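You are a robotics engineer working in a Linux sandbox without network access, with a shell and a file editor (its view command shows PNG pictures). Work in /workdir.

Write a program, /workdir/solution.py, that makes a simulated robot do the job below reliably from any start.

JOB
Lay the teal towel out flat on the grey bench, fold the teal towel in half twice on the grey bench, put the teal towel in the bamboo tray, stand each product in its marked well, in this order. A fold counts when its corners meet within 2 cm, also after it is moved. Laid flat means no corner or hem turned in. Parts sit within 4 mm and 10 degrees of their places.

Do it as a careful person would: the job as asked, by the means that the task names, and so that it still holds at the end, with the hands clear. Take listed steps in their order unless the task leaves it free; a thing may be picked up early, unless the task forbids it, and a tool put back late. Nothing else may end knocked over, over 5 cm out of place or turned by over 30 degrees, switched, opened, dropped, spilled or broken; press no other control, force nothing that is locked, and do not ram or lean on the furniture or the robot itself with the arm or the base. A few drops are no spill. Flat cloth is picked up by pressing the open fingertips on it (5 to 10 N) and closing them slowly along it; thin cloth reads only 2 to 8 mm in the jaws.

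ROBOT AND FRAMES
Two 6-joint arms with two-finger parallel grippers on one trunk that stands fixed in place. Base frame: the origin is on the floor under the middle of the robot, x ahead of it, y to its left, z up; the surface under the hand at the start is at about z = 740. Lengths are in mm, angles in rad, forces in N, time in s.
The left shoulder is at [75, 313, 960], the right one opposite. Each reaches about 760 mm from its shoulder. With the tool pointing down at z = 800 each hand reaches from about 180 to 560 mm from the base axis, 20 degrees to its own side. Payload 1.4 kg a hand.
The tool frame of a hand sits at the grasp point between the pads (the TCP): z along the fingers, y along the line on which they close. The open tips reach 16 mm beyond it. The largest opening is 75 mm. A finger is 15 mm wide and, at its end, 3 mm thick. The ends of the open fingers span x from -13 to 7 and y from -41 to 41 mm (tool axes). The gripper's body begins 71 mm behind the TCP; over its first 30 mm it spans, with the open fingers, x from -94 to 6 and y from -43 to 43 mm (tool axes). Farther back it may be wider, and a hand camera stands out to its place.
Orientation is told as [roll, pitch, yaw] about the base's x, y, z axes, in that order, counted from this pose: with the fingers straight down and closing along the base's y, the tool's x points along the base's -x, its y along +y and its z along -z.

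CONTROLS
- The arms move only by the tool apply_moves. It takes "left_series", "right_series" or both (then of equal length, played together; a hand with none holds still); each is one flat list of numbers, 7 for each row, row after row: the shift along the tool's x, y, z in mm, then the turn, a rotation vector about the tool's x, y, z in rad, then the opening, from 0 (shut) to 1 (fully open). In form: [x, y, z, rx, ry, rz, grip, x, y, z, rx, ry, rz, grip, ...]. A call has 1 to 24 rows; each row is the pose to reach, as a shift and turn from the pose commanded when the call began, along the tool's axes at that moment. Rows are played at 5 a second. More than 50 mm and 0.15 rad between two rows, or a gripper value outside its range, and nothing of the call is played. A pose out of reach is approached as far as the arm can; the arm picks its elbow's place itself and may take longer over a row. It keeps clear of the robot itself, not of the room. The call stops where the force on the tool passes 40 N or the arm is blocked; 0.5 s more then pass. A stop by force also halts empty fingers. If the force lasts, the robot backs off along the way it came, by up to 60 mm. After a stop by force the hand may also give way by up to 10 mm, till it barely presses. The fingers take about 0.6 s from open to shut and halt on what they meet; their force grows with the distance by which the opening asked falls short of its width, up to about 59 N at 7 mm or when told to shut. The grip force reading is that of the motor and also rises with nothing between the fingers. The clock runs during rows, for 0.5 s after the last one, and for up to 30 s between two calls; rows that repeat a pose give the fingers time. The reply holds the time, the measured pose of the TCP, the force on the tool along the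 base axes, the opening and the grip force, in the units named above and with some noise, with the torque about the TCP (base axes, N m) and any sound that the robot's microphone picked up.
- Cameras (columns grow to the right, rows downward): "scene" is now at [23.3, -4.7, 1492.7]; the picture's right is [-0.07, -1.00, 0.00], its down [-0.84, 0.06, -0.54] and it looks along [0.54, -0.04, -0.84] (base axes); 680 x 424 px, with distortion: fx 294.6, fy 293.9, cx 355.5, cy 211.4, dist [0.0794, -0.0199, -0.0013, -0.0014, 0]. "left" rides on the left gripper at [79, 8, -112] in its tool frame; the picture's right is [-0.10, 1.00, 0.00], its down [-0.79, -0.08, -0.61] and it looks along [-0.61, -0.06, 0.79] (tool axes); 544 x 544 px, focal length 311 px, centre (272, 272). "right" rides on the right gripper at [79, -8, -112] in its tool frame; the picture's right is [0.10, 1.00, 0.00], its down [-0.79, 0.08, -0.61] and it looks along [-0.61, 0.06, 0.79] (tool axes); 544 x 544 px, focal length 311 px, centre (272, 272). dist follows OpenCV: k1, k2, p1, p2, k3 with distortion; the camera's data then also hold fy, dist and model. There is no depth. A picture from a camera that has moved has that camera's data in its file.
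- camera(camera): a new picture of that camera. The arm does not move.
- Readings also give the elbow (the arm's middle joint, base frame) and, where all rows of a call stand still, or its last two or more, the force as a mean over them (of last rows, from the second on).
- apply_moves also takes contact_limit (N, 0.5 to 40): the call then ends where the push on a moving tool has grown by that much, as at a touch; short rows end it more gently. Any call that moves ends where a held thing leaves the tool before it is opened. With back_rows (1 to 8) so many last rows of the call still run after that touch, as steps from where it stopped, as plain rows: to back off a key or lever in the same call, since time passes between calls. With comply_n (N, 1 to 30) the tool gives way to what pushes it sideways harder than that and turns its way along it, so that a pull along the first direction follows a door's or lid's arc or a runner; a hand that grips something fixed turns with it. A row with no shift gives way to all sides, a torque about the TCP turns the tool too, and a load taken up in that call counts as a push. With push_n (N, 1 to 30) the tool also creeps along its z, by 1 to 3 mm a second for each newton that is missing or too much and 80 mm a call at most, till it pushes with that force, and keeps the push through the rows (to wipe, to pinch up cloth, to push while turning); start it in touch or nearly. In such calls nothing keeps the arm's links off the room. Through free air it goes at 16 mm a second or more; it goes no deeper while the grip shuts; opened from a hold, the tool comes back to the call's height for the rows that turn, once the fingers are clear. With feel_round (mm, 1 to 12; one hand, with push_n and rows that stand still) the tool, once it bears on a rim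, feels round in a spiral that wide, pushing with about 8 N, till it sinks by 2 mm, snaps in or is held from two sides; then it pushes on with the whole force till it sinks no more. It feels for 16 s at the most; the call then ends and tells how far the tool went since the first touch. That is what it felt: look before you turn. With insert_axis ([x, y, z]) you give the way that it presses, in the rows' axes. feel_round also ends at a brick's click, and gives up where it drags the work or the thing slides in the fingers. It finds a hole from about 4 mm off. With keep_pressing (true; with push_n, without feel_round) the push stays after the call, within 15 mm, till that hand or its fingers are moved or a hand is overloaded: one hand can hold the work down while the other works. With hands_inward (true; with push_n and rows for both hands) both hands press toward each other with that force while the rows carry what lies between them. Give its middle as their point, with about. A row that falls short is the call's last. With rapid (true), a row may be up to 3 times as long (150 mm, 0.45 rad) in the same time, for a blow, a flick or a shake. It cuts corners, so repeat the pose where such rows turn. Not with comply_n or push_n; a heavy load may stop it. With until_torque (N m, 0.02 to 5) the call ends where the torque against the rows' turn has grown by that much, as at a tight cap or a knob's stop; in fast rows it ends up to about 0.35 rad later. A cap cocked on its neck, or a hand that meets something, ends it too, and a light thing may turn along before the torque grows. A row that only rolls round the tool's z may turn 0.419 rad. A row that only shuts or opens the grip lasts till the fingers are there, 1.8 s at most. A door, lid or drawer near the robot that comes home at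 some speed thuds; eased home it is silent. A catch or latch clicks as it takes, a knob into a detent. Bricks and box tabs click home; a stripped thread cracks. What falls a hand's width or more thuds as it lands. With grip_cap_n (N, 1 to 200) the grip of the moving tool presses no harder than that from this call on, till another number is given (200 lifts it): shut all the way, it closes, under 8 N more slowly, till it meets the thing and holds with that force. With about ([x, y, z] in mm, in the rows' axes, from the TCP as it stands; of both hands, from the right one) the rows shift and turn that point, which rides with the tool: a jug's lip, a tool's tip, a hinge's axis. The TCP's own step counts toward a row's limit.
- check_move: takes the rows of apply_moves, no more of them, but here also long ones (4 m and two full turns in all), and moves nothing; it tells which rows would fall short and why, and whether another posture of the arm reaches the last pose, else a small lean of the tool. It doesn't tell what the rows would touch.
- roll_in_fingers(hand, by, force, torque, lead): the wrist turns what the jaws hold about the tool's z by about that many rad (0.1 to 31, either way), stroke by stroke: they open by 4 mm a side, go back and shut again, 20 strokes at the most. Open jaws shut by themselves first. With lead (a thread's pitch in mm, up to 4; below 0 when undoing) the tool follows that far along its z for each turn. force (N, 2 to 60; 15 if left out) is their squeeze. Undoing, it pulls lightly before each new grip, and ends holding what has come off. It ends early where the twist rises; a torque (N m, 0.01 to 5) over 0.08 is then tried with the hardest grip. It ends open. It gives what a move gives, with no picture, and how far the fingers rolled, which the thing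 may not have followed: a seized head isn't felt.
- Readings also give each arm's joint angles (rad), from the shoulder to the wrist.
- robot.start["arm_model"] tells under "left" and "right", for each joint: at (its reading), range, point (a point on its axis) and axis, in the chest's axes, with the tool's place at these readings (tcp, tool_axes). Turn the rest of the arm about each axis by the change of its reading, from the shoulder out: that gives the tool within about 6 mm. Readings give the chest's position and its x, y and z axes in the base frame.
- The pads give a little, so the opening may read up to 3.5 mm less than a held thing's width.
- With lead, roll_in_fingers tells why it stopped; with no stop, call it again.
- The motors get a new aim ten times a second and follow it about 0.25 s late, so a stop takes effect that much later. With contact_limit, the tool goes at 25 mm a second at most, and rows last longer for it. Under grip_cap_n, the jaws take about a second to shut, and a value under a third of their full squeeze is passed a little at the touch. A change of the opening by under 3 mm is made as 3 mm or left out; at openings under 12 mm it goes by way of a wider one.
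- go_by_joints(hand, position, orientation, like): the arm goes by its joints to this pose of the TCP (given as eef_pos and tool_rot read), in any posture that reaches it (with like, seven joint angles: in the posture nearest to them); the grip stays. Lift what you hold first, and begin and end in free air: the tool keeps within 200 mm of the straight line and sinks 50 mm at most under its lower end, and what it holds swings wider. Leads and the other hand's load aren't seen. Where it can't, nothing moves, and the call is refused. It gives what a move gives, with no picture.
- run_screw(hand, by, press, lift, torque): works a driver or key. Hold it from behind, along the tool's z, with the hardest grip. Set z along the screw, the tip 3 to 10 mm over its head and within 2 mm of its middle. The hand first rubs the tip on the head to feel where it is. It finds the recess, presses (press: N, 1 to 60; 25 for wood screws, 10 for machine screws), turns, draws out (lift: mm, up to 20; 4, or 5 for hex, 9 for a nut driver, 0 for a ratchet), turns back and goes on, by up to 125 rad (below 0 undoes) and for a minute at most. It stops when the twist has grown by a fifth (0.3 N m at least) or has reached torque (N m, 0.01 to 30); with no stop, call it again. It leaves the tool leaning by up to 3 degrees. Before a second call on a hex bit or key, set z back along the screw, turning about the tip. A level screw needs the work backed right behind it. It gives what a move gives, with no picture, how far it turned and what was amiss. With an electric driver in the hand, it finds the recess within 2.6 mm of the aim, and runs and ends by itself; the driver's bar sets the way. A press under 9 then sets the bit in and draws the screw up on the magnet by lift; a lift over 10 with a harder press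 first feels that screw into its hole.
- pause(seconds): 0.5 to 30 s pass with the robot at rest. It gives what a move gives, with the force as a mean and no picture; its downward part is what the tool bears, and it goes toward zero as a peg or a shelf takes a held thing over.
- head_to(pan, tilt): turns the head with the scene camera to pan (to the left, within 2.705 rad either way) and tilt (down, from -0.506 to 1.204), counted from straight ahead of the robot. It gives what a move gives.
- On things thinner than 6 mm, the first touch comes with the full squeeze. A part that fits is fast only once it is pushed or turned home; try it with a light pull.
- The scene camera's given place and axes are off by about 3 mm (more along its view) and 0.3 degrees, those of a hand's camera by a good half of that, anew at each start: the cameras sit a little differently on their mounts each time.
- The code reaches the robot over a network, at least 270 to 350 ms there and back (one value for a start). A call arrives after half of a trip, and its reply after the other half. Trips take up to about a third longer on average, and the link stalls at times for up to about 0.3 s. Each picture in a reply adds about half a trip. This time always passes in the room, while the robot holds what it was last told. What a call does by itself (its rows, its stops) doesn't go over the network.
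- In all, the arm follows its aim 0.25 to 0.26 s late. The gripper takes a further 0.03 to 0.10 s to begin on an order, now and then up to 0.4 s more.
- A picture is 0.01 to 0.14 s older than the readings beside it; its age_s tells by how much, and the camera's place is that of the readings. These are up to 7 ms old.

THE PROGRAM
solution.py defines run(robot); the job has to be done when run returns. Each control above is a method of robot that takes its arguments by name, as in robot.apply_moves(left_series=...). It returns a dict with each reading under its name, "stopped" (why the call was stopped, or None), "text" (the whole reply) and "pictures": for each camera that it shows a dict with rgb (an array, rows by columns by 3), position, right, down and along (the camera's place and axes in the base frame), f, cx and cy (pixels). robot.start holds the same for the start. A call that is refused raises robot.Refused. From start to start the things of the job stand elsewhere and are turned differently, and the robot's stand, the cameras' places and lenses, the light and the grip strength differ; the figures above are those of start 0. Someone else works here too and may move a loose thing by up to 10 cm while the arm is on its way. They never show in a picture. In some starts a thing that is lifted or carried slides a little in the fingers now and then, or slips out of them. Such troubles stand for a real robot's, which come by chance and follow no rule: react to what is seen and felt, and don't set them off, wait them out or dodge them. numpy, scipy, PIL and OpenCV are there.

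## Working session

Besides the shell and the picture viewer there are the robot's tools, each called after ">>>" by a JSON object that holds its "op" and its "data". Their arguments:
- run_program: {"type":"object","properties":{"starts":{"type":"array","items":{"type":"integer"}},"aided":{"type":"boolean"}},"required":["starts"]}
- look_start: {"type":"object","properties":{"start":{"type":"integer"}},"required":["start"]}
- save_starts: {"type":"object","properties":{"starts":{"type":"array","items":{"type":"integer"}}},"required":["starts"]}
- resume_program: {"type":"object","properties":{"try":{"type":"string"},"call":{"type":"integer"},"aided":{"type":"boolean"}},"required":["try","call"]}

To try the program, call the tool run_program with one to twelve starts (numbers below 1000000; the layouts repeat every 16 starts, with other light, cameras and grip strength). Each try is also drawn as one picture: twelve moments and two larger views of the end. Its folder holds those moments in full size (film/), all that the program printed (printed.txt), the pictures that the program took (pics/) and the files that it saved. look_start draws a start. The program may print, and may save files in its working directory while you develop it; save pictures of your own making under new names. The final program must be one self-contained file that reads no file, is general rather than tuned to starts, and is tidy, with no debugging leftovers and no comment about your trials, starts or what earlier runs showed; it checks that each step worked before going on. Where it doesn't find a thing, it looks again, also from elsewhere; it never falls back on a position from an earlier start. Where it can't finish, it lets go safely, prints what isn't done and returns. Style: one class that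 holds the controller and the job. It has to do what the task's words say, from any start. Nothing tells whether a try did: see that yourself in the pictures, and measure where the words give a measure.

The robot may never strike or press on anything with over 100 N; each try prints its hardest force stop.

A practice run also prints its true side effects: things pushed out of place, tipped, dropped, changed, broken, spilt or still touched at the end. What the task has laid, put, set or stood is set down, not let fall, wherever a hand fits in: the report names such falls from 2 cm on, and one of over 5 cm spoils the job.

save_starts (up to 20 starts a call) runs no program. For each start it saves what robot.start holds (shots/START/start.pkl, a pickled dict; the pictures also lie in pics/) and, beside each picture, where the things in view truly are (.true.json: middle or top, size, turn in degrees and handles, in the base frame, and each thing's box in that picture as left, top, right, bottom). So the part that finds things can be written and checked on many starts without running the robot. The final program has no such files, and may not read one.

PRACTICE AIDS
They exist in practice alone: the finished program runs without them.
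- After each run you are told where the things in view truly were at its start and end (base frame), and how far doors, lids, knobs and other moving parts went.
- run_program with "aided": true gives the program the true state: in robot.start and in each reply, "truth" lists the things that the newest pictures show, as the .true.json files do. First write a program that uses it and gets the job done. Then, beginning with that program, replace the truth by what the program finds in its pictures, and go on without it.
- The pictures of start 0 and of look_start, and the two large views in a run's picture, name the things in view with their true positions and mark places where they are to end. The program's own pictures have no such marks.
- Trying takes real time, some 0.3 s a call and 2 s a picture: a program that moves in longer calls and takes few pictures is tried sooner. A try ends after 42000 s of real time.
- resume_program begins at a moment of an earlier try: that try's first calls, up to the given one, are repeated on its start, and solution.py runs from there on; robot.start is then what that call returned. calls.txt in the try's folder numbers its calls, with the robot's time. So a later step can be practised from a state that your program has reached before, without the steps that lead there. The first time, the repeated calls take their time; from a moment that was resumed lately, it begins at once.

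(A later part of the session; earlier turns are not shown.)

```bash
cd /workdir && cat src/e_cloth.py
```

```text
    # -------------------------------------------------------------- handling the towel

    def wooden(self, view):
        """Points on the wooden things near the robot: the tray, and the board that the goods stand on."""
        grid = ground(200, 565, -500, 450, BENCH + 8, 2)
        red, _, blue = np.moveaxis(sample(view["rgb"], project(view, grid)), -1, 0)
        return grid[cv2.morphologyEx((red > 1.5 * blue + 0.1).astype("u1"), cv2.MORPH_OPEN, np.ones((3, 3))) > 0]

    def find_lane(self, view):
        """The middle of the free strip of bench between the tray and the goods, if possible clear of the caddy."""
        right = placed(self.things["tray"], [(x, y, 0) for x in (-120, 120) for y in (-120, 120)])[:, 1].max()
        left, far_left = (min((y for x, y, _ in self.wooden(view) if y > right + 100 and x < reach), default=450)
                          for reach in (510, 565))
        margin = min(175, (left - right) / 2)
        lane = np.clip(-60, right + margin, left - margin)
        return np.clip(far_left - 175, right + margin - 12, lane)

    def free_spot(self, point):
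        """Whether the fingers can pinch at a point and keep clear of the tray's rim, the caddy and the goods."""
        tray, caddy = (abs(relative(self.things[name], point)[:2]) for name in ("tray", "caddy"))
        return abs(tray.max() - 120) > 32 and (caddy - (100, 65)).max() > 32 and point[1] < self.lane + 165

    def pinch_pose(self, hand, point, yaw):
        """The tool's orientation for a pinch at a point, as upright as there is room for; None if there is none."""
        def room(tilt):
            poses = [by_tips(point + lift * UP, facing(yaw, tilt)) for lift in (-10, 70)]
            return min(min(self.room(hand, *pose), self.apart({hand: pose}) / 2) for pose in poses)

        best = max(range(-30, 41, 10), key=lambda tilt: min(room(tilt), 10) - abs(tilt) / 10)
        return facing(yaw, best) if room(best) > 2 else None

    def press(self, spots, opening, depth=14):
        """Set the fingertips down on the cloth, each hand at its (point, rotation), and press with some 8 N. Near its
        base an arm is stiffer, so it goes less deep there, and it eases off where it still presses too hard."""
        self.move({hand: [by_tips(p + 14 * UP, R)] for hand, (p, R) in spots.items()}, opening=opening)
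        soft = {hand: np.clip(np.hypot(*(p - arm_base(hand))[:2]) / 330, 0.75, 1) for hand, (p, _) in spots.items()}
        self.move({hand: [by_tips(p + at_height(p - self.tips(hand), -depth * soft[hand]), R)]
                   for hand, (p, R) in spots.items()}, step=8)
        spare = {hand: (self.pose(hand)[0] - self.aim(hand)[0])[2] * (1 - 8 / force)
                 for hand in spots if (force := self.reading[hand + "_contact_force"][2]) > 13}
        if spare:
            self.move({hand: [self.aim(hand, by * UP)] for hand, by in spare.items()})

    def pinch(self, spots, opening, depth=14, sweeps=None):
        """Press the open fingers on the cloth and close them slowly along it. With a sweep (direction, roll) the
        leading finger stays where it is, and the hand rolls on so that the other one keeps down on the bench."""
        self.press(spots, opening, depth)
        pressed = {hand: self.aim(hand) for hand in spots}

        def row(hand, index, gap):
            p, R = pressed[hand]
            direction, roll = sweeps[hand] if sweeps else (np.zeros(3), 0)
            closed = (opening - max(gap, 6)) / 2
            share = min(1, (opening / max(gap, 6) - 1) / (opening / 20 - 1))
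            tips = p + TIP * R[:, 2] + closed * direction - 0.6 * (index % 2) * UP
            return *by_tips(tips, leaning(R, bearing(direction), share * roll)), gap

        for _ in range(4):
            if self.play({hand: [row(hand, i, gap) for i, gap in enumerate(
                    [*np.linspace(self.opening[hand], min(13, self.opening[hand]), 13)[1:], 0, 0])] for hand in spots}):
                break
            self.opening.update({hand: self.gap(hand) * (self.gap(hand) > 13) for hand in spots})
            self.move({hand: [row(hand, 0, self.gap(hand))[:2]] for hand in spots}, step=8)

    def holds(self, hand):
        return self.opening[hand] == 0 and self.gap(hand) > 1.3

    def set_opening(self, hands, opening):
        self.play({hand: [(*self.aim(hand), opening)] for hand in hands})

    def rise(self, hands, by=50):
        """Lift the hands, also where a first call ends because the fingers turn out to be empty."""
        tops = [{hand: (self.tips(hand) + by * UP, self.aim(hand)[1]) for hand in hands}]
        return self.carry(tops, step=25, rest=0) or self.carry(tops, step=25, rest=0)

    def drape(self, stations, **options):
        """Carry the cloth through stations. Tells whether the hands got there and still hold it."""
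        return self.carry(stations, **options) and all(self.holds(hand) for hand in stations[0])

    def let_go(self, hands=HANDS, opening=45):
        self.set_opening(hands, opening)
        self.rise(hands, 60)
        self.park(hands)

    def snagged(self, view, hand):
        """Whether the towel hangs from a parked hand."""
        below = self.tips(hand) + ground(-50, 51, -50, 51, -50, 10)
        red, green, blue = np.moveaxis(sample(view["rgb"], project(view, below)), -1, 0)
        return ((green > 1.3 * red + 0.03) & (blue > 0.75 * green) & (blue < 1.2 * green)).mean() > 0.15

    def take_corner(self, hand, corner, grips):
        """Pinch a corner, seen as (point, inward bearing, merit), and lift it a little. Gives the twist of the grip
        that held, or None."""
        point, inward, merit = corner
        for inset, aside, twist, opening in grips:
            def spot():
                place = point + inset * heading(inward) - aside * SIDE[hand] * heading(inward + 90)
                return place, self.pinch_pose(hand, place, inward + twist * SIDE[hand])

            place, R = spot()
            if R is None:
                continue
            if self.pose(hand)[0][2] < 830:
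                self.move({hand: [by_tips(place + 75 * UP, R)]}, opening=OPEN)
            elif not self.travel({hand: by_tips(place + 75 * UP, R)}, opening=OPEN):
                return None
            near = [c for c in self.towel_corners(self.look(hand), point[2])
                    if np.linalg.norm(c[0] - point) < 25 and abs(wrapped(c[1] - inward)) < 30]
            if near:
                point, inward, _ = near[0]
            elif merit > 10:
                return None
            place, better = spot()
            self.pinch({hand: (place, R if better is None else better)}, opening)
            self.rise([hand], 45)
            if self.holds(hand):
                return twist
        return None

    def trail(self):
        """Draw the towel out over the lane by the right hand, so that it fans out from there. Except for the first
        time it hangs from the hand before, each time turned and let down differently. Tells if it is still held."""
        lane = self.lane * heading(90)
        way = [(lane + (300, -110, 845), facing(38)), (lane + (305, -169, 795), facing(60, 25))]
        if self.trails:
            down = [(480, -25, 940, 25), (420, -130, 835, 10)]
            if self.trails % 3 == 0:
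                down = [(400, 45, 940, 20), (305, -30, 835, 5)]
            way = [(at_height(self.tips("right"), 940), self.aim("right")[1])]
            R = facing(self.trails * 53 % 130 - 35)
            for *place, lean in [(450, 10, 1040, 40), (505, 65, 1130, 50), (500, 60, 1050, 42), *down,
                                 (300, -150, 775, 0)]:
                way.append((lane + place, leaning(R, bearing(lane + place - arm_base("right")), lean)))
        self.trails += 1
        return self.drape([{"right": spot} for spot in way], step=30)

    def next_corner(self, corners, least):
        """Of these corners the one that looks most like the other end of a hem that leads to the right hand, if it
        scores enough."""
        def score(corner):
            hem = (self.tips("right") - corner[0])[:2]
            return (corner[2] - 0.8 * abs(abs(wrapped(corner[1] - bearing(hem))) - 39)
                    - 0.4 * max(0, abs(np.linalg.norm(hem) - 235) - 15))

        return max((corner for corner in corners if score(corner) > least), key=score, default=None)

    def pinchable(self, view):
        """The towel's corners that lie clear of other things."""
        return [corner for corner in self.towel_corners(view) if self.free_spot(corner[0] + 26 * heading(corner[1]))]

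    def spread(self, first, stacked=False):
        """Take the towel by this corner, trail it till the next corner lies free, and hang it out by the two. Tells
        whether the towel was taken up at all."""
        flip = 180 * (abs(wrapped(first[1] - 35)) > 100)
        grips = [(17, 0, flip, 36), (24, 0, flip, 42), (33, 0, flip, 50), (40, 0, flip, 62)]
        twists = {"right": flip if stacked and self.take_top("right", first, flip)
                  else self.take_corner("right", first, grips[int(flip > 0 or not self.trails):])}
        self.robot.held(first)
        for tries in range(6 * self.holds("right")):
            if not self.trail():
                break
            corners = self.pinchable(self.look("scene"))
            second = self.next_corner(corners, -6 - 3 * tries)
            self.robot.hung(second)
            if second:
                flip = 180 * (abs(wrapped(second[1] + 35)) > 100)
                grips = [(30, 12, 45, 44), (30, 12, 45, 48), (33, 0, 0, 54)] if not flip else [(26, 0, 180, 44)] * 2
                twists["left"] = self.take_corner("left", second, grips)
                self.robot.held(second)
                span = np.clip(np.linalg.norm(self.tips("left") - self.tips("right")) - 6, 210, 290)
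                if twists["left"] is not None and self.hang_out(twists, span):
                    return True
                if not self.holds("right"):
                    break
                self.let_go(["left"])
            elif any(merit > 22 for _, _, merit in corners) and (tries > 2 or first[2] < 10 or self.gap("right") > 6):
                break
        self.give_up()
        return twists["right"] is not None

    def give_up(self):
        """Lay what the hands hold of the towel down in the lane. The left hand alone keeps it clear of the goods."""
        way = [{hand: np.array([300, self.lane + 115 * SIDE[hand], 752]) for hand in HANDS if self.holds(hand)}]
        if list(way[0]) == ["left"]:
            self.let_go(["right"])
            x, _, z = self.tips("left")
            way = [{"left": np.array([min(x, 480), self.lane, z])}, {"left": np.array([300, self.lane, 752])}]
        self.lay_down([{hand: (tips, self.aim(hand)[1]) for hand, tips in spots.items()} for spots in way])

    def take_top(self, hand, corner, twist):
        """Pinch only the top layer at a corner of the folded towel. Tells whether the hand holds it."""
        opening = 38 if corner[0][2] > BENCH + 18 else 41
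        for _ in range(5):
            self.take_corner(hand, corner, [(42, 0, twist, opening)])
            self.robot.top(hand, opening)
            gap = self.gap(hand) * self.holds(hand)
            if 2.5 < gap < 5.8:
                return True
            if gap:
                self.shift([hand], -36 * UP, step=12)
                self.set_opening([hand], opening + 6)
                self.rise([hand], 36)
            opening += 5 if gap < 4 else -7
        return False

    def unfold(self, quad, layers):
        """Open a towel that isn't folded well: take the two corners that lie uppermost, and hang it out by them."""
        ahead = bearing(quad[1] + quad[2] - quad[0] - quad[3])
        if layers == 2:
            held = self.take_top("right", (at_height(quad[0], BENCH + 10), ahead + 45, 0), 45)
        else:
            aside = at_height(quad[:2].mean(0), BENCH + 75), leaning(facing(ahead), 90, 28)
            held = (self.take_top("right", (at_height(quad[3], BENCH + 20), ahead - 45, 0), -45)
                    and self.drape([{"right": aside}], step=20))
        if not (held and self.take_top("left", (at_height(quad[3], BENCH + 5 + 2.5 * layers), ahead - 45, 0), 45)
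                and self.hang_out(dict.fromkeys(HANDS, 45), 245)):
            self.give_up()

    def hang_out(self, twists, span, far=False):
        """Lift the towel by the two corners that the hands hold till it hangs free, and lay it down with them near
        the robot or far from it. The way down starts at a shallow slope, so that the lower hem trails and isn't
        tucked under. Tells whether the grips held."""
        way = [(325, 865, 10), (470, 1045, 35), (590, 1050, 55), (520, 1000, 45), (300, 775, 10), (268, 749, -5)]
        if far:
            way = [(450, 850, 0), (330, 1045, 0), (212, 1050, -10), (285, 1000, -5), (505, 775, 0), (525, 751, 0)]
        turns = {hand: leaning(facing((0.45 * wrapped(2 * twists[hand]) - 51) * side), -90 * side, 14 * (not far))
                 for hand, side in SIDE.items()}
        stations = [{hand: (np.array([x, self.lane + 5 + span / 2 * SIDE[hand], z]), leaning(turns[hand], 0, lean))
                     for hand in HANDS} for x, z, lean in way]
        middle = sum(self.tips(hand) + stations[0][hand][0] for hand in HANDS) / 4
        half = unit(unit(self.tips("left") - self.tips("right")) + heading(90)) * span / 2
        turning = {hand: (middle + side * half, halfway(self.aim(hand)[1], turns[hand])) for hand, side in SIDE.items()}
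        self.carry([turning, *stations[:3]], step=30, rest=5)
        if not all(map(self.holds, HANDS)):
            return False
        self.lay_down(stations[3:])
        self.hung_far = far
        return True

    def lay_down(self, stations):
        """Lay the hanging towel down along stations, also if one hand has lost it, and let go."""
        if stations[0] and not self.carry(stations, step=20):
            self.carry(stations[len(stations) > 1:], step=20)
        self.let_go()

    def free_hems(self, view):
        """The hems that lie free and across the lane, each as its right and its left end as seen from outside. The
        surest come first, and those that lie opposite the one by which the towel last hung."""
        outline, hems = self.towel_outline(view)[0], []
        for right, left in permutations(self.towel_corners(view), 2):
            hem = left[0] - right[0]
            askew = abs(wrapped(bearing(hem) - np.array([right[1], left[1]]) - (45, 135))).max()
            bulge = np.cross(unit(hem), outline - right[0])[:, 2].max()
            flaws = 0.5 * askew + 0.4 * max(0, abs(np.linalg.norm(hem) - 305) - 15) + 0.5 * max(0, bulge - 10)
            doubt, (ahead, across, _) = flaws - min(right[2], left[2]), unit(hem)
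            if doubt < 15 and abs(ahead) < 0.55:
                doubt += 0.4 * max(0, TOWEL - np.linalg.norm(hem)) + 6 * abs(ahead)
                hems.append((doubt + across * (-5 if self.hung_far else 5), right[0], left[0]))
< truncated lines 259-276 >
...ght)))
        ways = [self.hem_grip(hand, end, along, unit(left + right - 2 * end), far) for hand, end in ends.items()]
        if not all(ways):
            return False
        grips, twists, shifts = (dict(zip(HANDS, column)) for column in zip(*ways))
        if self.take_edge(grips, 1, shifts) is None:
            self.let_go()
            return False
        self.robot.p('DRAPE', bearing(along), twists, [np.linalg.norm(s) for s in shifts.values()], far)
        if not self.hang_out(twists, TOWEL - 46 - sum(map(np.linalg.norm, shifts.values())), far):
            self.give_up()
        return True

    def smooth(self, quad):
        """Draw the two near corners towards the robot and apart, with the shut fingers pressing on them."""
        cramped = not self.free_spot(np.array([530, self.lane + 140, CLOTH]))  # then the towel has to come nearer
        spots = {hand: (corner + 28 * unit(quad.mean(0) - corner) + (16 * cramped, 0, 0), SMOOTHING[hand])
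                 for hand, corner in (("right", quad[0]), ("left", quad[3]))}
        if self.travel({hand: by_tips(p + 50 * UP, R) for hand, (p, R) in spots.items()}, opening=0):
            self.press(spots, 0, 12)
            self.move({hand: [by_tips((232, self.lane + 141 * SIDE[hand], CLOTH - 13), SMOOTHING[hand])]
                       for hand in HANDS}, step=10)
            self.rise(HANDS, 60)

    def towel_middle(self, view):
        """The point deepest inside the towel's outline where it can be pinched."""
        outline = self.towel_outline(view)[0]
        spots = ((outline[::40] + outline[::40, None]) / 2).reshape(-1, 3)
        return max(spots, key=lambda spot: cv2.pointPolygonTest(outline[:, :2].astype("f4"), tuple(spot[:2]), True)
                   - 99 * (not self.free_spot(spot)))

    def lies_flat(self, view):
        """Whether the towel lies open in the lane, with whole sides and sharp corners."""
        quad, sides, area = self.towel_quad(view)
        sharp = [point for point, _, merit in self.towel_corners(view) if merit > 8]
        return (area > 0.955 and sides.min() > 296
                and all(any(np.linalg.norm(point - end) < 15 for point in sharp) for end in quad)
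                and (abs(quad[[0, 3], :2] - [(220, self.lane - 157), (220, self.lane + 157)]) < 35).all())

    def lay_flat(self):
        """Get the towel to lie flat in the lane. Gives its corners."""
        touches = lifts = misses = 0
        for _ in range(60):
            view = self.overlook()
            if any(self.snagged(view, hand) for hand in HANDS):
                raise Unfinished("the towel is caught on a finger")
            quad, _, area = self.towel_quad(view)
            self.robot.p('FLAT', round(area, 3), self.towel_quad(view)[1].round(), quad[[0, 3], :2].round().tolist())
            if self.lies_flat(view) and (touches or quad[:, 0].max() < 530):
                return quad
            if touches < (area > 0.8) + 1 * (area > 0.96):
                touches += 1
                self.smooth(quad)
                continue
            touches = 0
            if lifts < 10 * (area - 0.4) and any(self.redrape(*hem) for hem in self.free_hems(view)):
                lifts += 1
            else:
                corners = self.pinchable(view)
                corners.sort(key=lambda corner: abs(wrapped(corner[1] - 10)) / (12 + 9 * self.trails) - corner[2])
                corners = corners[:3] + [(self.towel_middle(view), 30, 0)]
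                misses = 0 if self.spread(corners[misses % len(corners)]) else misses + 1
                lifts = 0
        raise Unfinished("the towel won't lie flat")

    def peel(self, along, across):
        """Raise the crease of a stack. The right hand leans back as it goes, so that the layers don't slide."""
        tips, R = self.tips("right"), facing(bearing(across))
        self.carry([{"right": (tips + ahead * along + lift * UP, leaning(R, bearing(along), lean))}
                    for ahead, lift, lean in ((3, 8, 25), (8, 22, -12))], step=12)

    def take_edge(self, grips, layers, shifts=None):
        """Pinch and raise corners that lie in so many layers; a grip is (corner, along, across), two directions into
        the cloth, and the fingers close along the first. With shifts of the places to pinch, the towel needn't lie
        flat. Gives each hand's way across and its tilt, or None."""
        back, across_by, opening, roll, more_roll, least_tilt, least_gap = PINCHES[layers]
        holding = {}

        def sweep(hand, p, R):
            along = grips[hand][1]
            tips = p + TIP * R[:, 2] + opening / 2 * along
            return along, next((angle for angle in range(more_roll, 0, -2)
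                                if self.room(hand, *by_tips(tips, leaning(R, bearing(along), angle))) > 1), 0)

        def spot(hand, height):
            corner, along, across = grips[hand]
            point = at_height(corner + back * along + across_by * across, BENCH + 4.5 * layers)
            point += shifts[hand] if shifts else 0
            point[0] = max(point[0], NEAREST)
            turns = [leaning(facing(bearing(across), tilt), bearing(along), roll)
                     for tilt in sorted(range(least_tilt, 41, 5), key=abs)]
            return point + height * UP, max(turns, key=lambda R: min(self.room(hand, *by_tips(point, R)), 3))

        poses = self.station({hand: spot(hand, 60) for hand in grips})
        if shifts and self.apart(poses) < 25 or not self.travel(poses, opening=OPEN):
            return None
        for _ in range(3):
            empty = [hand for hand in grips if hand not in holding]
            for hand in empty:
                corner, along, across = grips[hand]
                view = self.look(hand)
                seen = None if shifts else self.towel_end(view, corner, -along, across, 4.5 * layers)
                if seen is None and layers == 1:
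                    seen = next((p for p, *_ in self.towel_corners(view) if np.linalg.norm(p - corner) < 25),
                                corner if shifts else None)
                if seen is None:
                    return None
                grips[hand] = seen, along, across
            poses = self.station({hand: spot(hand, 0) for hand in grips})
            poses = {hand: poses[hand] for hand in empty}
            self.pinch({hand: (p + TIP * R[:, 2], R) for hand, (p, R) in poses.items()}, opening,
                       18 if roll > 12 else 14, {hand: sweep(hand, *pose) for hand, pose in poses.items()})
            taken = {hand: ((self.tips(hand) - grips[hand][0]) @ grips[hand][2],
                            np.degrees(np.arcsin(poses[hand][1][:, 2] @ grips[hand][2]))) for hand in empty}
            if layers == 4:
                self.peel(*grips["right"][1:])
            else:
                self.rise(empty, 28)
            holding.update({hand: taken[hand] for hand in empty if self.holds(hand) and self.gap(hand) > least_gap})
            if len(holding) == len(grips):
                return holding
            empty = [hand for hand in empty if hand not in holding]
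            for hand in filter(self.holds, empty):  # too few layers: lay them back
                self.move({hand: [(poses[hand][0] + 4 * UP, poses[hand][1])]}, step=10)
                self.set_opening([hand], opening)
                self.rise([hand], 28)
            self.shift(empty, 30 * UP, opening=OPEN)
            back, across_by = back + 2 + (layers == 1), across_by + 4 * (layers < 4)
            if layers == 1:  # both fingers are to bear on the cloth
                roll = max(roll - 4, 0)
            else:
                opening, roll = min(OPEN, opening + 6), roll + 3
        return None

    def fold(self, quad, layers):
        """Fold the far edge onto the near one."""
        along = unit(quad[0] + quad[3] - quad[1] - quad[2])
        across = {hand: SIDE[hand] * np.cross(UP, along) for hand in HANDS}
        holding = self.take_edge({"right": (quad[1], along, across["right"]),
                                  "left": (quad[2], along, across["left"])}, layers)
        if holding is None:
            return self.let_go()
        if layers == 2: self.robot.p('FOLDGAP')
        x, y, _ = quad[[0, 3]].mean(0)  # the rising hands draw the towel off the robot and to the middle of the lane
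        drawn = np.array([max(0, 280 - x), np.clip(self.lane + 8 - y, -18, 18) * (layers == 1), 0])
        ends = {"right": quad[0] + drawn, "left": quad[3] + drawn}
        span = np.linalg.norm(self.tips("left") - self.tips("right"))

        def station(before, height, trail):
            tips = {hand: at_height(ends[hand] - (short + before) * along + (holding[hand][0] + inwards) * across[hand],
                                    BENCH + 7 * layers + height) for hand, (short, inwards, _) in FOLDS[layers].items()}
            strain = max(0, np.linalg.norm(tips["left"] - tips["right"]) - span - 4)
            return {hand: (tips[hand] + strain / 2 * across[hand],
                           leaning(facing(bearing(across[hand]), holding[hand][1]), bearing(-along), trail))
                    for hand in HANDS}

        # The way down is steep, so that the flap doesn't drag the towel along, and ends with the hem lying flat.
        for way in ([(200, 80, 0), (178, 152, 0), (135, 122, 0), (95, 94, 0), (60, 70, 0)], [(25, 40, 20)],
                    [(11, 22, 35), (0, 9 if layers == 1 else 4, 40)]):
            if not self.drape([station(*place) for place in way], step=12):
                self.carry([station(25, 40, 20), station(0, 12, 30)], step=12)
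                break
            seen = {hand: self.towel_end(self.look(hand), ends[hand], along, across[hand], 4.5 * layers)
                    for hand in HANDS}
            moved = {hand: corner - ends[hand] for hand, corner in seen.items() if corner is not None}
            for hand in HANDS:
                ends[hand] = ends[hand] + moved.get(hand, sum(moved.values()))
                if hand in moved: self.robot.p('W', hand, ends[hand], None, (self.tips(hand) - ends[hand]).round(), np.round(holding[hand]))
        lack = {hand: FOLDS[layers][hand][2] - (self.pose(hand)[0] - self.aim(hand)[0])[2] for hand in HANDS}
        if max(lack.values()) > 2:
            self.move({hand: [self.aim(hand, -np.clip(1.2 * lack[hand], 0, 10) * UP)] for hand in HANDS}, step=4)
        # A double hem is let go with the lower finger still. A single one would flip back, so the upper one stays.
        way, retreat = ((-1, -1, 1.25), (26, 30, 25)) if layers == 1 else (1, (4, 18, 18))
        aside = {hand: self.aim(hand)[1][:, 1] * np.sign(self.aim(hand)[1][2, 1]) * way for hand in HANDS}
        self.play({hand: [(*self.aim(hand, (gap - 5) / 2 * aside[hand]), gap) for gap in (12, 20, 28, 36, 44, 44)]
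                   for hand in HANDS})
        self.carry([station(-ahead, *rest) for ahead, *rest in zip(retreat, (28, 43, 90), (33, 25, 10))], step=10)

    def slide(self, middle, goal, angle, via=None):
        """Press the open fingers on the middle of the folded towel, turn it by an angle and slide it to a goal; it
        may do the first of the turn at another point. The hand goes a little farther, as the arm and the cloth give."""
        stops = [middle, goal] if via is None else [middle, via, via, goal]
        stops[-1] = goal + unit(goal - stops[-2]) * min(12, np.linalg.norm(goal - stops[-2]))
        angle += np.clip(angle / 2, -13, 13)
        R = facing(35 - angle / 2)
        if self.travel(self.station({"right": (middle + 45 * UP, R)}), opening=OPEN):
            self.press({"right": (middle, R)}, OPEN, 9)
            z = self.aim("right")[0][2] - TIP
            self.carry([{"right": (at_height(stop, z), turn(np.radians(share * angle) * UP) @ R)}
                        for stop, share in zip(stops[1:], (1,) if via is None else (0, 0.55, 1))], step=12)
            self.rise(["right"], 60)

    def stroke_stack(self, quad):
        """Hold the stack down where its creases meet and stroke its top layer out towards the loose corners."""
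        out, side = unit(quad[3] - quad[2]), unit(quad[3] - quad[0])
        middle = at_height(quad.mean(0), BENCH + 20)
        way = [at_height(middle + ahead * out + aside * side, BENCH + z)
               for ahead, aside, z in ((0, 36, 30), (5, 38, 13), (76, 56, 13), (100, 62, 30))]
        R = leaning(facing(-30), bearing(-2 * out - side), 25)
        pin, pin_R = middle - 44 * (out + side), leaning(facing(45), bearing(out + side), 20)
        if self.travel(self.station({"right": (pin + 40 * UP, pin_R), "left": (way[0] + 30 * UP, R)}), opening=24):
            self.press({"right": (pin, self.eased("right", pin, pin_R)[1])}, 24, 22)
            self.carry([{"left": (p, R)} for p in way], step=8)
            self.rise(HANDS, 50)

    def tray_frame(self):
        """The tray's pose, with its y axis towards the lane."""
        x, y, yaw = self.things["tray"]
        return x, y, squared(yaw)

    def put_in_tray(self, quad):
        """Take the stack by the middle of its second crease, which faces the tray, and draw it over the rim."""
        along, across = unit(quad[3] - quad[0]), unit(quad[1] - quad[0])
        holding = self.take_edge({"right": (quad[0], along, across)}, 4)
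        if holding:
            tray = self.tray_frame()
            x, yaw = holding["right"][0] - TOWEL / 4, tray[2]
            way = [(at_height(self.tips("right"), 790), leaning(facing(bearing(across)), bearing(along), -12))]
            way += [(placed(tray, (x, y, z)), leaning(facing(yaw), yaw + 90, lean))
                    for y, z, lean in ((110, 820, -12), (-27, 805, -12), (-36, 778, -12), (-31, 770, 20))]
            self.drape([{"right": spot} for spot in way], step=12)
        self.let_go(["right"], 60)

    def sweep_tray(self, quad, to):
        """Dip the open fingers into the tray behind the stack's crease, and move them to a y of the tray's frame.
        They feel for its floor and keep just above it: on it they would drag the tray, higher they roll the crease."""
        tray = self.tray_frame()
        crease, R = relative(tray, quad[:2]), facing(tray[2] - 90)
        x, y = crease[:, 0].mean(), max(crease[:, 1].min() - 12, -95)
        if not self.travel(self.station({"right": (placed(tray, (x, y - 12, 785)), R)}), opening=OPEN):
            return
        self.shift(["right"], placed(tray, (x, y, TRAY_FLOOR - 6)) - self.tips("right"), step=6)
        z = np.clip(self.tips("right")[2], TRAY_FLOOR - 3, TRAY_FLOOR + 3) + 5
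        self.shift(["right"], (z + 2.5 + TIP - self.aim("right")[0][2]) * UP)
        for stop in np.linspace(y, to, 6)[1:]:
            self.shift(["right"], (placed(tray, (x, stop, z)) - self.tips("right")) * (1, 1, 0.7), step=6)
        back = np.sign(y - to) * 12 * heading(tray[2] + 90)
        self.move({"right": [self.aim("right", back + lift * UP) for lift in (5, 60)]}, step=8)
```

```bash
cd /workdir && cat src/h_job.py
```

```text
    # -------------------------------------------------------------- the job

    def folded(self, view, layers):
        """The towel's corners, if its outline is that of a towel that lies in so many layers; else None."""
        quad, sides, area = self.towel_quad(view, layers)
        self.robot.tw(layers, quad, sides, area)
        wanted, slack = ((152, 152, 305, 305), 50) if layers == 2 else ((153,) * 4, 42)
        return quad if 0.88 < area * layers < 1.16 and abs(np.sort(sides) - wanted).max() < slack else None

    def peek(self, quad, index, layers, floor=BENCH):
        """Look straight down on a corner of the folded towel. Gives how far apart its layers' corners lie, the top
        layer's corner and the view."""
        quad = quad * (1, 1, 0) + (floor + 5 + 3 * layers) * UP
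        out = bearing(quad[index] - arm_base("right"))
        poses = [self.viewpoint("right", quad[index], 180, yaw - out, -10) for yaw in (0, -45, 90, 45, -90)]
        self.travel({"right": max(poses, key=lambda pose: min(self.room("right", *pose), 6))}, opening=OPEN)
        view = self.look("right")
        corners = self.layer_corners(view, quad, index)
        if corners is None:
            self.robot.gap(index, quad[0, 2], 999)
            return np.inf, quad[index], view
        spread = np.linalg.norm(corners[:, None] - corners, axis=2).max()
        self.robot.gap(index, quad[0, 2], spread * (1 - 0.04 * layers))
        return spread * (1 - 0.04 * layers), corners[-1], view  # the layers' thickness makes them look farther apart

    def overhang(self, scene, stack, index, gap):
        """How far the upper layers of a stack pass its lowest corner, which they hide then, along its two sides. They
        make the stack longer by that much, and wider at its loose end."""
        out, aside, _ = corner_axes(stack, index) @ self.towel_outline(scene, BENCH + 12)[0].T
        length = np.ptp(out[aside > aside.max() - 55])
        loose_end, creased_end = np.ptp(aside[out > out.max() - 55]), np.ptp(aside[out < out.min() + 45])
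        self.robot.p('HID', length - 0.3 * gap - 152, loose_end - creased_end / 2 - 79)
        return np.array([length - 0.3 * gap - 152, loose_end - creased_end / 2 - 79])

    def fold_twice(self, quad, limit):
        """Fold the flat towel, turn the strip so that it points ahead, and fold it again, while all goes well."""
        self.fold(quad, 1)
        view = self.overlook()
        strip, wooden = self.folded(view, 2), self.wooden(view)
        if strip is None:
            return
        if any(self.peek(strip, index, 2)[0] > limit + askew for index, askew in ((3, 5), (0, -1))):
            return self.unfold(strip, 2)
        goal = np.array([354, self.lane - 55, strip[0, 2]])
        pivot = max((goal + (5, y, 0) for y in range(68, 35, -4)),  # where the strip has room to turn
                    key=lambda point: np.linalg.norm(wooden - point, axis=1).min(initial=188))
        for tries in range(5):
            ahead = strip[1] + strip[2] - strip[0] - strip[3]
            crosswise = np.linalg.norm(ahead) < 1.5 * TOWEL
            angle = -bearing(ahead) - 90 * crosswise
            if abs(angle) > 8 + 3 * tries or np.linalg.norm(strip.mean(0) - goal) > 20 + 3 * tries:
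                self.slide(strip.mean(0) + UP, goal, angle, pivot if crosswise else None)
            else:
                self.fold(strip, 2)
            strip = self.folded(self.overlook(), 2)
            if strip is None:
                return

    def tidy(self, limit):
        """Stroke the twice folded towel if its loose corners need it, and open it again if they don't meet then.
        Tells whether they do."""
        for enough, flattened in ((17, 0), (np.inf, 4)):  # a stroked stack is lower, so it looks smaller
            scene = self.overlook()
            stack = self.folded(scene, 4)
            if stack is None:
                return False
            gap, _, view = self.peek(stack, 3, 4)
            hidden = np.linalg.norm((self.overhang(scene, stack, 3, gap) + flattened).clip(0))
            worst = np.inf if self.flap_on_top(view, stack, 3) else max(gap, hidden)
            if gap < enough or worst > 45:
                break
            self.stroke_stack(stack)
        if worst > limit:
            self.unfold(stack, 4)
        return worst <= limit

    def find_stack(self, loose):
        """The corners of the twice folded towel, the one that lies towards a bearing third; None if it isn't one."""
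        stack = self.folded(self.survey(["tray"]), 4)
        return None if stack is None else np.roll(stack, 2 - (stack @ heading(loose)).argmax(), 0)

    def push_stack(self, stack, to, home):
        """Push the stack along the tray. If the tray goes along, draw it back home by its rim. Gives the stack."""
        self.sweep_tray(stack, to)
        stack = self.find_stack(45 + home[2])
        aside, dragged, _ = relative(home, at_height(self.tray_frame(), 0))
        if stack is None or not (abs(aside) < 15 < dragged < 90):
            return stack
        self.robot.p('BACK', dragged)
        self.sweep_tray(stack, -98 - dragged)
        return self.find_stack(45 + home[2])

    def even_out(self, stack, limit):
        """Push the stack in the tray till all its layers have come to the wall. Gives how far apart its corners lie
        then. If that is over the limit, the towel is spread out again."""
        home, to, needed = self.tray_frame(), -29, np.inf
        for _ in range(4):
            stack = self.push_stack(stack, to, home)
            if stack is None:
                return np.inf
            scene = self.overlook()
            gap, top, view = self.peek(stack, 2, 4, TRAY_FLOOR)
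            self.fit([view], ["tray"], (14, 8, 5, 3))
            short = 105 - relative(self.tray_frame(), top)[1]
            lag, aside = self.overhang(scene, stack, 2, gap)
            self.robot.p('WALL', 105 - short, lag)
            gap = max(gap, np.hypot(max(lag + 5, 3 - short, 0), max(aside + min(lag, 0) - 3, 0)))
            before, needed = needed, max(short, lag - 1)
            if gap < limit - 4 or needed < 5.5 or short < -6 or needed > before - 1 and gap <= limit:
                break
            if short < 30:  # a stack that hardly moved gets the same push again
                to = min(to + 0.7 * needed, -10)
        if gap > limit:
            self.spread((at_height(stack[2], TRAY_FLOOR + 20), bearing(stack[0] - stack[2]), 10), stacked=True)
        return gap

    def stow(self, limit):
        """Turn the stack's second crease to the tray, and put the stack in. Gives how far apart its corners lie
        there, infinitely far if it didn't get there."""
        loose = 135  # the bearing of the loose corners from the stack's middle
        slides = 0
        for _ in range(7):
            stack = self.find_stack(loose)
            if stack is None:
                break
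            middle, (x, y, yaw) = at_height(stack.mean(0), BENCH + 17), self.tray_frame()
            if abs(relative((x, y, yaw), stack)[:, :2]).max() < 124:
                return self.even_out(stack, limit)
            if abs(middle[1] - self.lane) > 130:
                break
            beside = x - (self.lane - y) * np.tan(np.radians(yaw))
            goal = np.array([np.clip(beside, 330, 430), self.lane, middle[2]])
            loose = 45 + 0.7 * yaw
            angle = wrapped(loose - 45 - bearing(stack[1] + stack[2] - stack[0] - stack[3]))
            if abs(angle) > 10 + 3 * slides or np.linalg.norm(middle - goal) > 25 + 6 * slides:
                slides += 1
                self.slide(middle, goal, angle)
            else:
                self.put_in_tray(stack)
        return np.inf

    def do_towel(self):
        """Lay the towel flat, fold it twice and put it in the tray; where that goes wrong, open it and begin anew.
        Tells whether its corners meet."""
        while self.reading["clock"] < PATIENCE:
            limit = np.interp(self.reading["clock"], *LIMITS)
            self.lane = self.find_lane(self.survey(["tray"]))
            self.fold_twice(self.lay_flat(), limit)
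            gap = self.stow(limit) if self.tidy(limit + 2) else np.inf
            if gap <= limit:
                return gap <= NEAT
            self.robot.again()
        raise Unfinished("the towel isn't folded and in the tray")

    def stop_safely(self):
        """Set down what the hands hold, and take them away."""
        if self.taken_at is not None:
            self.set_down(self.taken_at)
        self.lay_down([{hand: (at_height(self.tips(hand), CLOTH + 10), self.aim(hand)[1])
                        for hand in HANDS if self.holds(hand)}])

    def run(self):
        left_to_do = ["fold the towel and put it in the tray", "stand the products in their wells"]
        try:
            self.calibrate()
            neat = self.do_towel()
            left_to_do[:1] = [] if neat else ["make the towel's corners meet within 2 cm"]
            self.stand_products()
            left_to_do.pop()
            self.park()
        except (Unfinished, self.robot.Refused) as trouble:
            print("Stopped:", trouble)
            with suppress(self.robot.Refused):
                self.stop_safely()
        print("Not done: " + "; ".join(left_to_do) if left_to_do else "Done.")
```

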